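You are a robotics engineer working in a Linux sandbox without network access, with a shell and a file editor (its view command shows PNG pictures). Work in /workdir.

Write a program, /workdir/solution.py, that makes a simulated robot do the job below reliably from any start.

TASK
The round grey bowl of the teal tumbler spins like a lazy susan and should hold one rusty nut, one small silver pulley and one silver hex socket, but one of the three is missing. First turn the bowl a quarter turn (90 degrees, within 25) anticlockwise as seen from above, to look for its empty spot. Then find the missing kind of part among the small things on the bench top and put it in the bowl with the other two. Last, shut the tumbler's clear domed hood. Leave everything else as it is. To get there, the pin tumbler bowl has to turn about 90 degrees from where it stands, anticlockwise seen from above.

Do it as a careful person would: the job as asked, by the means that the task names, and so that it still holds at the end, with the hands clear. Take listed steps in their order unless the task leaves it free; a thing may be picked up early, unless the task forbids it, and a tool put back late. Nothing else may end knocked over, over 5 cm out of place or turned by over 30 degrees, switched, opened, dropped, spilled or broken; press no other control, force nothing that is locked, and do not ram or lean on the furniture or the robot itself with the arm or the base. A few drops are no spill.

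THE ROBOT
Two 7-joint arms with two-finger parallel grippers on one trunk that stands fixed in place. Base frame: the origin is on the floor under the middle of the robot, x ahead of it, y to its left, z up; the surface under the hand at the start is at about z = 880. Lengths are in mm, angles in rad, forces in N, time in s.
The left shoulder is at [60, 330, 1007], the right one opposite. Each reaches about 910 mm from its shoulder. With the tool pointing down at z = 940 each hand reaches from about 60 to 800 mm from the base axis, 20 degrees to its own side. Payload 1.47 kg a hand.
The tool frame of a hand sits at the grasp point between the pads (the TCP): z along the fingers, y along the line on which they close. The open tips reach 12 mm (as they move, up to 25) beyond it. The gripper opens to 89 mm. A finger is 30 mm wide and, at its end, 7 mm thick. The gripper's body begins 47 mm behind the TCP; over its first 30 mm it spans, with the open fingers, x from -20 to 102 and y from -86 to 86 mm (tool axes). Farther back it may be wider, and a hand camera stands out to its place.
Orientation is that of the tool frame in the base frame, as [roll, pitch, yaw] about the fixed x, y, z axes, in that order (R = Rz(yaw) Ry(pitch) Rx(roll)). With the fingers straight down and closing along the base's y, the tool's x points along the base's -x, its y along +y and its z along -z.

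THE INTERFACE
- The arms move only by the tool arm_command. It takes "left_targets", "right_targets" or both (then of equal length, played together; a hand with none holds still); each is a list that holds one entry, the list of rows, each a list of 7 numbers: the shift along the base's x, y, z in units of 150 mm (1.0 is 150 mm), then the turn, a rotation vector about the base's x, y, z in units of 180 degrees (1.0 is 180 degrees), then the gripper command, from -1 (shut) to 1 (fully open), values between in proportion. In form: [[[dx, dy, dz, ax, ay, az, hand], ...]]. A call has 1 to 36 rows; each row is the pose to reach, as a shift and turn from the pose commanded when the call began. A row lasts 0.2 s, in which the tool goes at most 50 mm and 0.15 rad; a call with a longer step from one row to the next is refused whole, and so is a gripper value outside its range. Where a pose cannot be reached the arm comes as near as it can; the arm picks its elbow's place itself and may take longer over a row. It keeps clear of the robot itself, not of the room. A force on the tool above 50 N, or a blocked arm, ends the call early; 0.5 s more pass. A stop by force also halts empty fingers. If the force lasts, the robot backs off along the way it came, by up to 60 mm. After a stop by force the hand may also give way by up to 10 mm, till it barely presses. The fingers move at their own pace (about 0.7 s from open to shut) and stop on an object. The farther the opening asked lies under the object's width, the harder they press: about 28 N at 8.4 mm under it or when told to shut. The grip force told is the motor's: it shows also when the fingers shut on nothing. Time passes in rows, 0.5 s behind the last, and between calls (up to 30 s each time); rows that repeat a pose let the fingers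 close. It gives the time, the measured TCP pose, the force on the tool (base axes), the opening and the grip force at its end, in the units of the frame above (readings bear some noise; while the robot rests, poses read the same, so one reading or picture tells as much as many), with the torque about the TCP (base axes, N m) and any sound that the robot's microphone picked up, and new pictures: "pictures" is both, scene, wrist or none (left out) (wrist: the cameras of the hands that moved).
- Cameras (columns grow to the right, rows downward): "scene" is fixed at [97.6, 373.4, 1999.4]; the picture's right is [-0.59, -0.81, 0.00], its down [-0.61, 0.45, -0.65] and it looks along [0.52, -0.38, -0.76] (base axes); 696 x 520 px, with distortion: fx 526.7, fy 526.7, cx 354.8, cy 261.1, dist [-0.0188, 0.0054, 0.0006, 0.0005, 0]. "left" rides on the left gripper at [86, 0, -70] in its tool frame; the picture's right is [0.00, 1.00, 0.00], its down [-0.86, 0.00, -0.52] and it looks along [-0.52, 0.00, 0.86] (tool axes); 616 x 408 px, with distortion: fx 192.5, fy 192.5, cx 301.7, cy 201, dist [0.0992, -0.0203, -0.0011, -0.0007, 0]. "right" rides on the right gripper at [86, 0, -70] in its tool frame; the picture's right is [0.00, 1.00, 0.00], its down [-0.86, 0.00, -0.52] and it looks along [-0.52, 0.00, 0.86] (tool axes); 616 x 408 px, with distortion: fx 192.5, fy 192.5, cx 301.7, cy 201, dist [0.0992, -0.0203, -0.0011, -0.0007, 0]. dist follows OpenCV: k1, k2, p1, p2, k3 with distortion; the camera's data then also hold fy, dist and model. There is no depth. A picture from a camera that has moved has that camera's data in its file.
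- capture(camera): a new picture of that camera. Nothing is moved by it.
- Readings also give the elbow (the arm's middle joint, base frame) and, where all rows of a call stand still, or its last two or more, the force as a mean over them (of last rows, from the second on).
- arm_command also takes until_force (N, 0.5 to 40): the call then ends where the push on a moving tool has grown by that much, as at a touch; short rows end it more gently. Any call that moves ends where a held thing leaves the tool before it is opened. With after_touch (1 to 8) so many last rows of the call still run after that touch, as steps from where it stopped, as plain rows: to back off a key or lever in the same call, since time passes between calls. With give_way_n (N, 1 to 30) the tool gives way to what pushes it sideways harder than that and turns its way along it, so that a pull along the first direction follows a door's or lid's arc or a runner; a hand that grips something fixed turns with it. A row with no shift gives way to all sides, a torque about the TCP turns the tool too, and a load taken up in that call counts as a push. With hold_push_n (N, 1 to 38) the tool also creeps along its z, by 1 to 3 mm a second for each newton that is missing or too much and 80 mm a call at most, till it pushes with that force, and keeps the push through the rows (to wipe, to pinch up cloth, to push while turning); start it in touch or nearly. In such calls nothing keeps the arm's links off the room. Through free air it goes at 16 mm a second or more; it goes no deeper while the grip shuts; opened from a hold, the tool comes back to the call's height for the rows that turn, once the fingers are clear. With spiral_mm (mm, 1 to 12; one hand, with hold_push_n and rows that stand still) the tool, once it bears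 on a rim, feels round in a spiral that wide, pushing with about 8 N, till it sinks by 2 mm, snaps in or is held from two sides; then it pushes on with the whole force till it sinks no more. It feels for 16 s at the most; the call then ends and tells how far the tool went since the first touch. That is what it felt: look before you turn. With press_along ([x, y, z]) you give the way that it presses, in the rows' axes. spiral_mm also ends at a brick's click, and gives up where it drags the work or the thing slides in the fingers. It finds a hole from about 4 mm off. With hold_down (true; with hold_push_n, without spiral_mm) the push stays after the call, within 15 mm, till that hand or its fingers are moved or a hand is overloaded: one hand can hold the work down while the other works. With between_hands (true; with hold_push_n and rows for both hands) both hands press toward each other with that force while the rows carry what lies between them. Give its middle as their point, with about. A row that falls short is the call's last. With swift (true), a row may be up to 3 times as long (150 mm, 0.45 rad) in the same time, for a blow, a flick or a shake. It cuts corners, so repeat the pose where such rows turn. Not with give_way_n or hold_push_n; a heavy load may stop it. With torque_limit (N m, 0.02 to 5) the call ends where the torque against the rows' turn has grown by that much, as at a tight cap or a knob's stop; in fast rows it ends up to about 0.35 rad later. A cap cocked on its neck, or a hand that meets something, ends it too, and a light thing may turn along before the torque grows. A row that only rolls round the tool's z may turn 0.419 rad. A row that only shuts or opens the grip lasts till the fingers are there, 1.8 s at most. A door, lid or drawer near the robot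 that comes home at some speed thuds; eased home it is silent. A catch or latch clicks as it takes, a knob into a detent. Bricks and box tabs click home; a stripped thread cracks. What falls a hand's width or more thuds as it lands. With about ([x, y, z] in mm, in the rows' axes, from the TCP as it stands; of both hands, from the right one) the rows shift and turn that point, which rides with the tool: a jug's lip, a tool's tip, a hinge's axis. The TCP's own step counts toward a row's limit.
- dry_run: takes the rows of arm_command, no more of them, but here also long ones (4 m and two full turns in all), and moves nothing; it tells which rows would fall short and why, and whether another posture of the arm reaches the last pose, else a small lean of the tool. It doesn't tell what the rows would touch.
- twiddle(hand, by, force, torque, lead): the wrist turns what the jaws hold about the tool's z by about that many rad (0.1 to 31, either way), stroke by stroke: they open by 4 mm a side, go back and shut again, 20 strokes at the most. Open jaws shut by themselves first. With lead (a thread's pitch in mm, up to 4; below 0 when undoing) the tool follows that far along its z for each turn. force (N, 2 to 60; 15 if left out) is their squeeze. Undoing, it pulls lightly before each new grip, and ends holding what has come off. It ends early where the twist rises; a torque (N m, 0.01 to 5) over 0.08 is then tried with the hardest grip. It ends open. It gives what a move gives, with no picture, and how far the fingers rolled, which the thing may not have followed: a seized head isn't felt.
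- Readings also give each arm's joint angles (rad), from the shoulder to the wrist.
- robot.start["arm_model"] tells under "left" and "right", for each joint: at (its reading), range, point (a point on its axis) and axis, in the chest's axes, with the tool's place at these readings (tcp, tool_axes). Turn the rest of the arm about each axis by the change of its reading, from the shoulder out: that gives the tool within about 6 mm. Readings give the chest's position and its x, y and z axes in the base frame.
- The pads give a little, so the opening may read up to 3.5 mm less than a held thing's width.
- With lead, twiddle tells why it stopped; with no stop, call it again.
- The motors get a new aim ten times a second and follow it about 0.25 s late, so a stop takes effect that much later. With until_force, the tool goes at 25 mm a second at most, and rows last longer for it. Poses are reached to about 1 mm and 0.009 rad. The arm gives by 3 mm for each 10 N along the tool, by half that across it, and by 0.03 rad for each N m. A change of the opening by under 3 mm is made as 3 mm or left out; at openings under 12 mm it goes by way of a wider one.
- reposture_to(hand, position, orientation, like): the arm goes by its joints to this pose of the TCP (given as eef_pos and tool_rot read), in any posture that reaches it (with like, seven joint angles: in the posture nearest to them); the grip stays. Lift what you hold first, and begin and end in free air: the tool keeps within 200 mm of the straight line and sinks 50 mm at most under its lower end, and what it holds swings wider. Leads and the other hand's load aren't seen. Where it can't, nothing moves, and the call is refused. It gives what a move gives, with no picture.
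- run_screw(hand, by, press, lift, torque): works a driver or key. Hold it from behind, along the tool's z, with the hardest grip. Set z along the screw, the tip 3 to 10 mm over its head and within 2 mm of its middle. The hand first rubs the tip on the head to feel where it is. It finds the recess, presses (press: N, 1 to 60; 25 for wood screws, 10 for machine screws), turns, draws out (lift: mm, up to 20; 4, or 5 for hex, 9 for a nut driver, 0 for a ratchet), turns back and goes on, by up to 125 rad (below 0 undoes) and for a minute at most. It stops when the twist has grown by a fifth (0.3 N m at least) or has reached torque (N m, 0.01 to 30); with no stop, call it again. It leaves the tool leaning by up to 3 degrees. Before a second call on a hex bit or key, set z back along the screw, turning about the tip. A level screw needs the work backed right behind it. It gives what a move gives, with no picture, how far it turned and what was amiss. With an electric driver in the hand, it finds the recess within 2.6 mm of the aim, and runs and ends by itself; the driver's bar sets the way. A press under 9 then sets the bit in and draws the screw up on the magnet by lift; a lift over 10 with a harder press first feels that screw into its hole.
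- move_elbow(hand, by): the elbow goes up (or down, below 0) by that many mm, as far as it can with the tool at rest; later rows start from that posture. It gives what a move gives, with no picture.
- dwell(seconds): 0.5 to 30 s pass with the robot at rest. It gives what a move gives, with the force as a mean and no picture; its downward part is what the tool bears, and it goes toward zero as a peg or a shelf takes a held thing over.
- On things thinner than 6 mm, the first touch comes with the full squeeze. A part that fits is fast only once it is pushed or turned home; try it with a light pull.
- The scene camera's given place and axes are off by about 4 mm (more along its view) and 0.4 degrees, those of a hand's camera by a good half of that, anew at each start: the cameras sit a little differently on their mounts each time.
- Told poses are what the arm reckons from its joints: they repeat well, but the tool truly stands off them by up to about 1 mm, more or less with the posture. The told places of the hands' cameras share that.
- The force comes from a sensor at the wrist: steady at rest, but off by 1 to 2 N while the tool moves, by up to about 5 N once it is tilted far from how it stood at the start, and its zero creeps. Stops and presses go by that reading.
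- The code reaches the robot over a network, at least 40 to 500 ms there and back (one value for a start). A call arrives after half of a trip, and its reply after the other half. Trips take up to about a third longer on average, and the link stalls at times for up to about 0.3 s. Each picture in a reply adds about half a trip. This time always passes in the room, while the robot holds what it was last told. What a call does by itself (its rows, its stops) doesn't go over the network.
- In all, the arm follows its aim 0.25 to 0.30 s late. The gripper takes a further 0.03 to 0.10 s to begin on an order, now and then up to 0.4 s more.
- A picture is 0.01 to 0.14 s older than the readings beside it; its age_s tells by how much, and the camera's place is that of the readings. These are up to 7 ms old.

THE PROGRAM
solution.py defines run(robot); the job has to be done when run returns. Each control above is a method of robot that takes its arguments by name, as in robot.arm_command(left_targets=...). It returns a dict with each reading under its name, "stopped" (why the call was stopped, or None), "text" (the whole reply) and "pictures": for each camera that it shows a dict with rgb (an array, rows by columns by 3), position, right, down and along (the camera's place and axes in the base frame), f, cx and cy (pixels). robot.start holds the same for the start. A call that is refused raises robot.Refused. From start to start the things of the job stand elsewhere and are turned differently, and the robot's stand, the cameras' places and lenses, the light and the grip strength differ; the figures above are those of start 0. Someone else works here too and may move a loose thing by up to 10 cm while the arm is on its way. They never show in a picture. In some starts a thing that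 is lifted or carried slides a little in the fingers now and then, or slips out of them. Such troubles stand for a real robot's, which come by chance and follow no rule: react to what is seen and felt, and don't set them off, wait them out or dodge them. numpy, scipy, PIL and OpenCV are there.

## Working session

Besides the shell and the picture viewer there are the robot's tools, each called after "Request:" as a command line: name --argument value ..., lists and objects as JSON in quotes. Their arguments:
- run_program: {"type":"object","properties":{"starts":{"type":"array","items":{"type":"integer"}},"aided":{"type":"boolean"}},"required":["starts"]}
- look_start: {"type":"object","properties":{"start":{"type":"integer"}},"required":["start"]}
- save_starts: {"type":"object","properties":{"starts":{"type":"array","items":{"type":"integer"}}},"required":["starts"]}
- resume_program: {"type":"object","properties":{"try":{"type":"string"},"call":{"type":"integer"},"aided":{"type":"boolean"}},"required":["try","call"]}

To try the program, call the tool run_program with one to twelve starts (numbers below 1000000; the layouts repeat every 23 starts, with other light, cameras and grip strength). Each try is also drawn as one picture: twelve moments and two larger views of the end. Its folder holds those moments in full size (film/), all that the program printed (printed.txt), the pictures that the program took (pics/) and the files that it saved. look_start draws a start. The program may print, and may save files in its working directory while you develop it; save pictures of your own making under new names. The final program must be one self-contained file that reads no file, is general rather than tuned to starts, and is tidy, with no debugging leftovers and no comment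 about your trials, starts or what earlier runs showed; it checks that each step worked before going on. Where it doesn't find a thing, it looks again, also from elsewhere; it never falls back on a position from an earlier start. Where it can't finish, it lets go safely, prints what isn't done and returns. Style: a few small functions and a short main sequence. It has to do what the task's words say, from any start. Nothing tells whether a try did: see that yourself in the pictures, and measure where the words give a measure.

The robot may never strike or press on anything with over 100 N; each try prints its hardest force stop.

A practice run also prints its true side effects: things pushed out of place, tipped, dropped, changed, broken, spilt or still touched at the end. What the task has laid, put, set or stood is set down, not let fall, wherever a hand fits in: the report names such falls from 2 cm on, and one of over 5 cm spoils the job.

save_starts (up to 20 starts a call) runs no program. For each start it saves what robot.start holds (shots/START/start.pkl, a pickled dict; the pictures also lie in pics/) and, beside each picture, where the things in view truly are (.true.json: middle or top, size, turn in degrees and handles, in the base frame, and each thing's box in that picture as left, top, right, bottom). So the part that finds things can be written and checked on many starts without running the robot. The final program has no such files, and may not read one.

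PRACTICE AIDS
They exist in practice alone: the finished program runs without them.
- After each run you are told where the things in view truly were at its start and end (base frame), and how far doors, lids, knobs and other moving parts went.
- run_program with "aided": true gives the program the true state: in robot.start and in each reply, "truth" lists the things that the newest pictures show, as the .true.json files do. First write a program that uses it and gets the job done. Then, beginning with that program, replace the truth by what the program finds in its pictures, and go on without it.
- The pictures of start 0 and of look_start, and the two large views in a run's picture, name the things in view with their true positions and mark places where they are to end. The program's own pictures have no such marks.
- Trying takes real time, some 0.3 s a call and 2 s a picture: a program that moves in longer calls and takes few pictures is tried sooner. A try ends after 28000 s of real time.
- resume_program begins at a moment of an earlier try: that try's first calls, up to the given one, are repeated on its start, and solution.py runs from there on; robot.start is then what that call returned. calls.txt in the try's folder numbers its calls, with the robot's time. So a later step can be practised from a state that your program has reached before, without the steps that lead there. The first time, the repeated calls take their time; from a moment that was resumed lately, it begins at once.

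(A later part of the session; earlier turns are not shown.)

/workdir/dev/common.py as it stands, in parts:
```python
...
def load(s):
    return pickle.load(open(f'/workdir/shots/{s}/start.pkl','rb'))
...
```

View /tmp/s3.png

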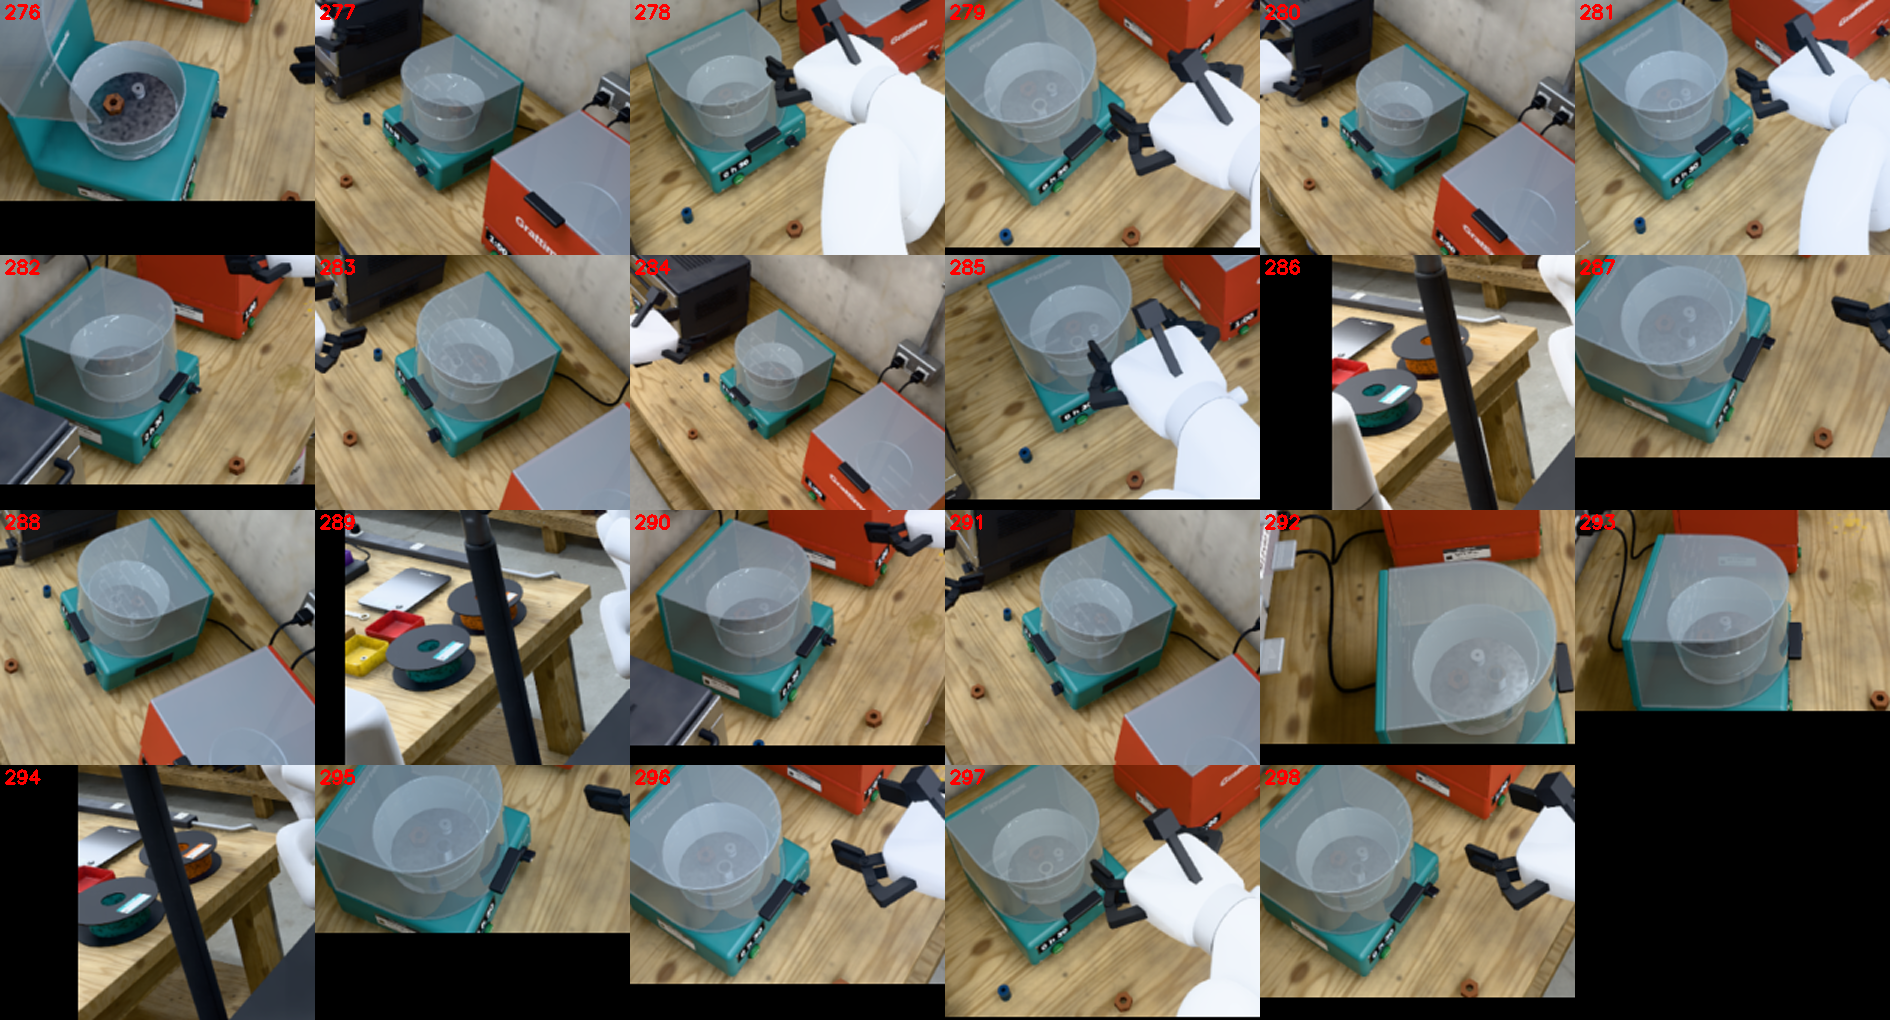

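```bash
cd /workdir && python - <<'E'
import cv2,numpy as np,glob,json
ims=[]
for r in sorted(glob.glob('runs/022_*')+glob.glob('runs/027_*')):
    p=sorted(glob.glob(r+'/pics/*_left.png')); J=[json.load(open(f[:-3]+'json')) for f in p]
    pos=np.array([j['position'] for j in J]); second=pos[4]
    k=max(i for i in range(len(p)) if np.linalg.norm(pos[i]-second)<25)
    a=cv2.imread(p[k])[70:230,220:390]; b=cv2.resize(cv2.imread(p[-2])[20:260,170:440],(140,160))
    ims.append(cv2.putText(np.hstack([a,b]),r[-3:],(4,18),0,.6,(0,0,255),2))
ims.append(ims[0]*0)
cv2.imwrite('/tmp/s3.png',cv2.resize(np.vstack([np.hstack(ims[i:i+4]) for i in range(0,24,4)]),None,fx=1.4,fy=1.4,interpolation=cv2.INTER_CUBIC))
E
```

```text
(no output)
```

View /tmp/s3.png

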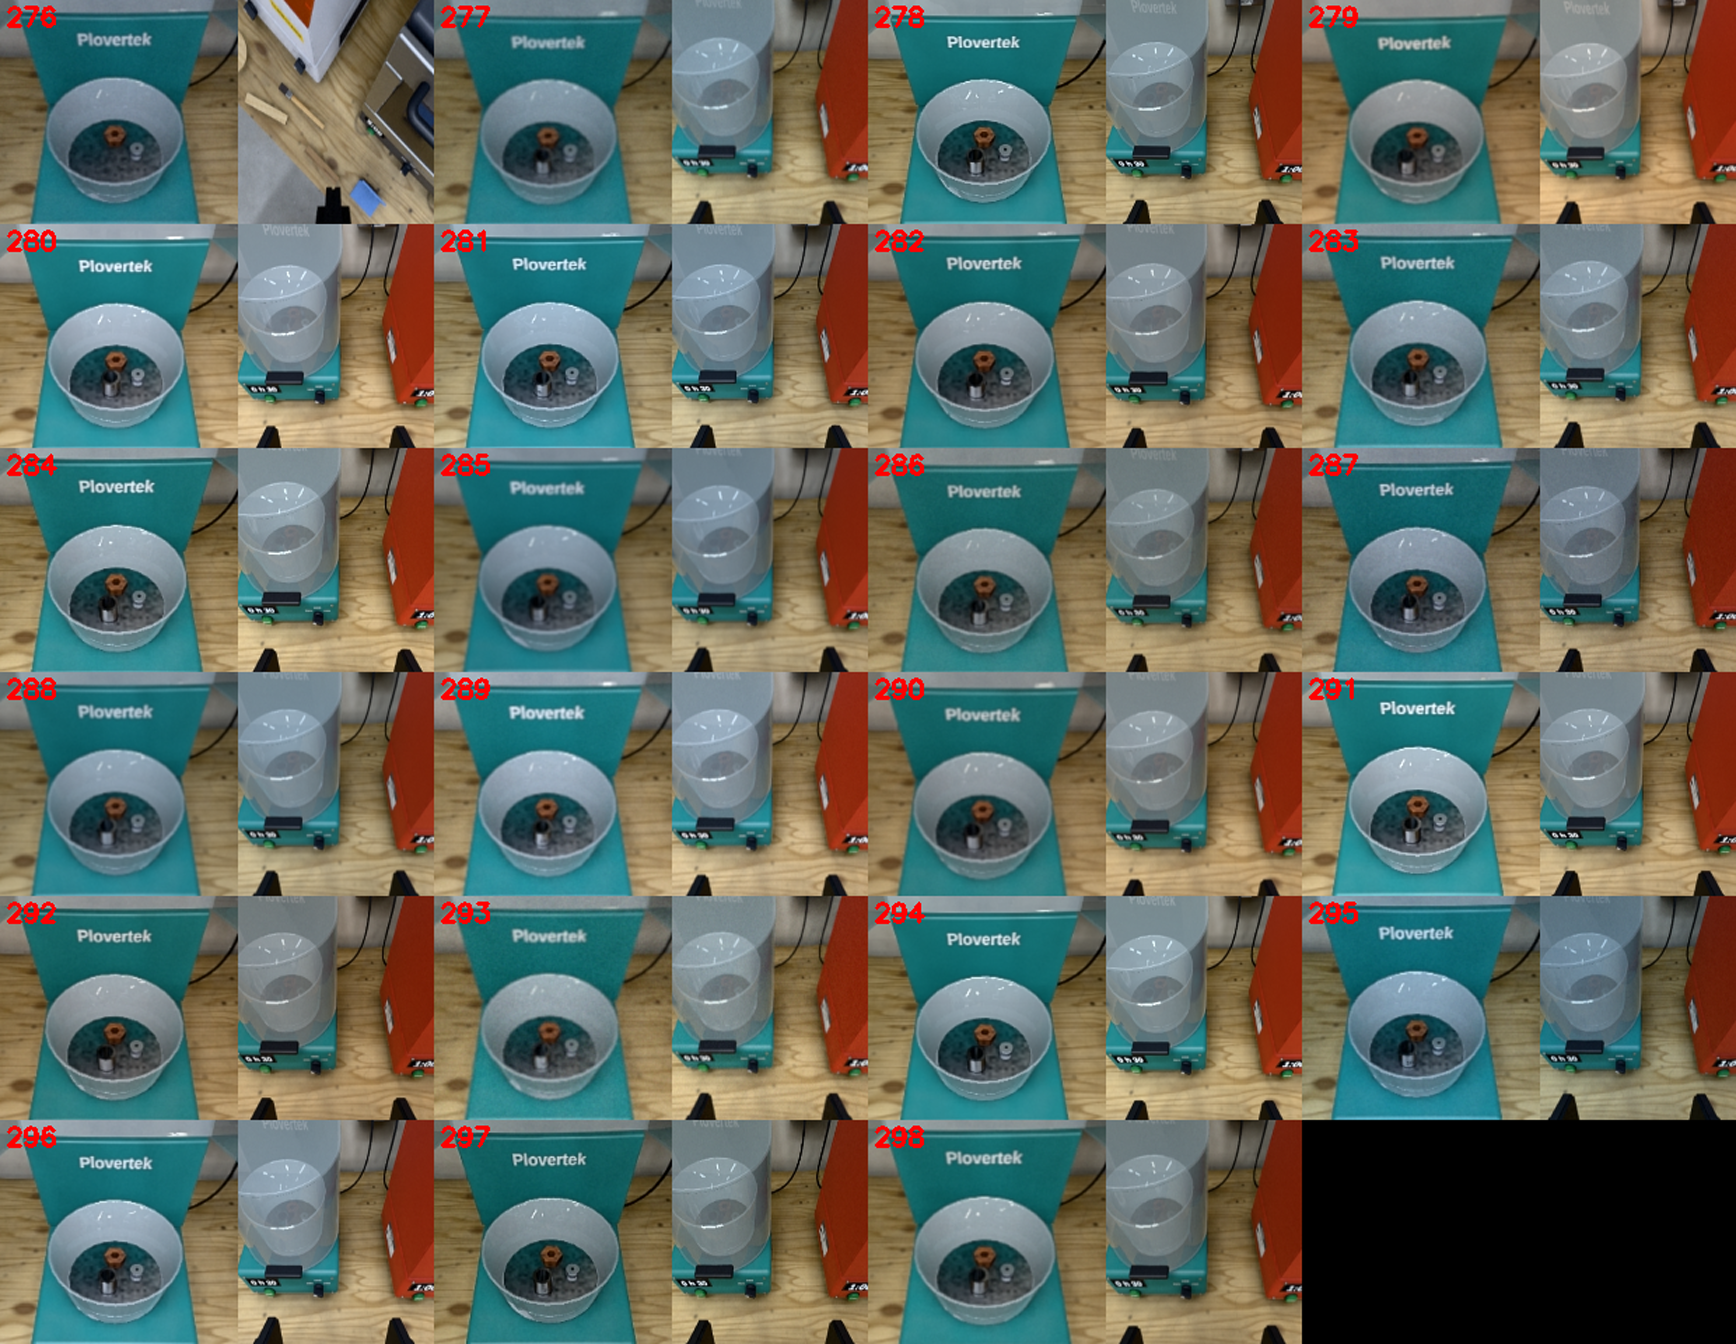

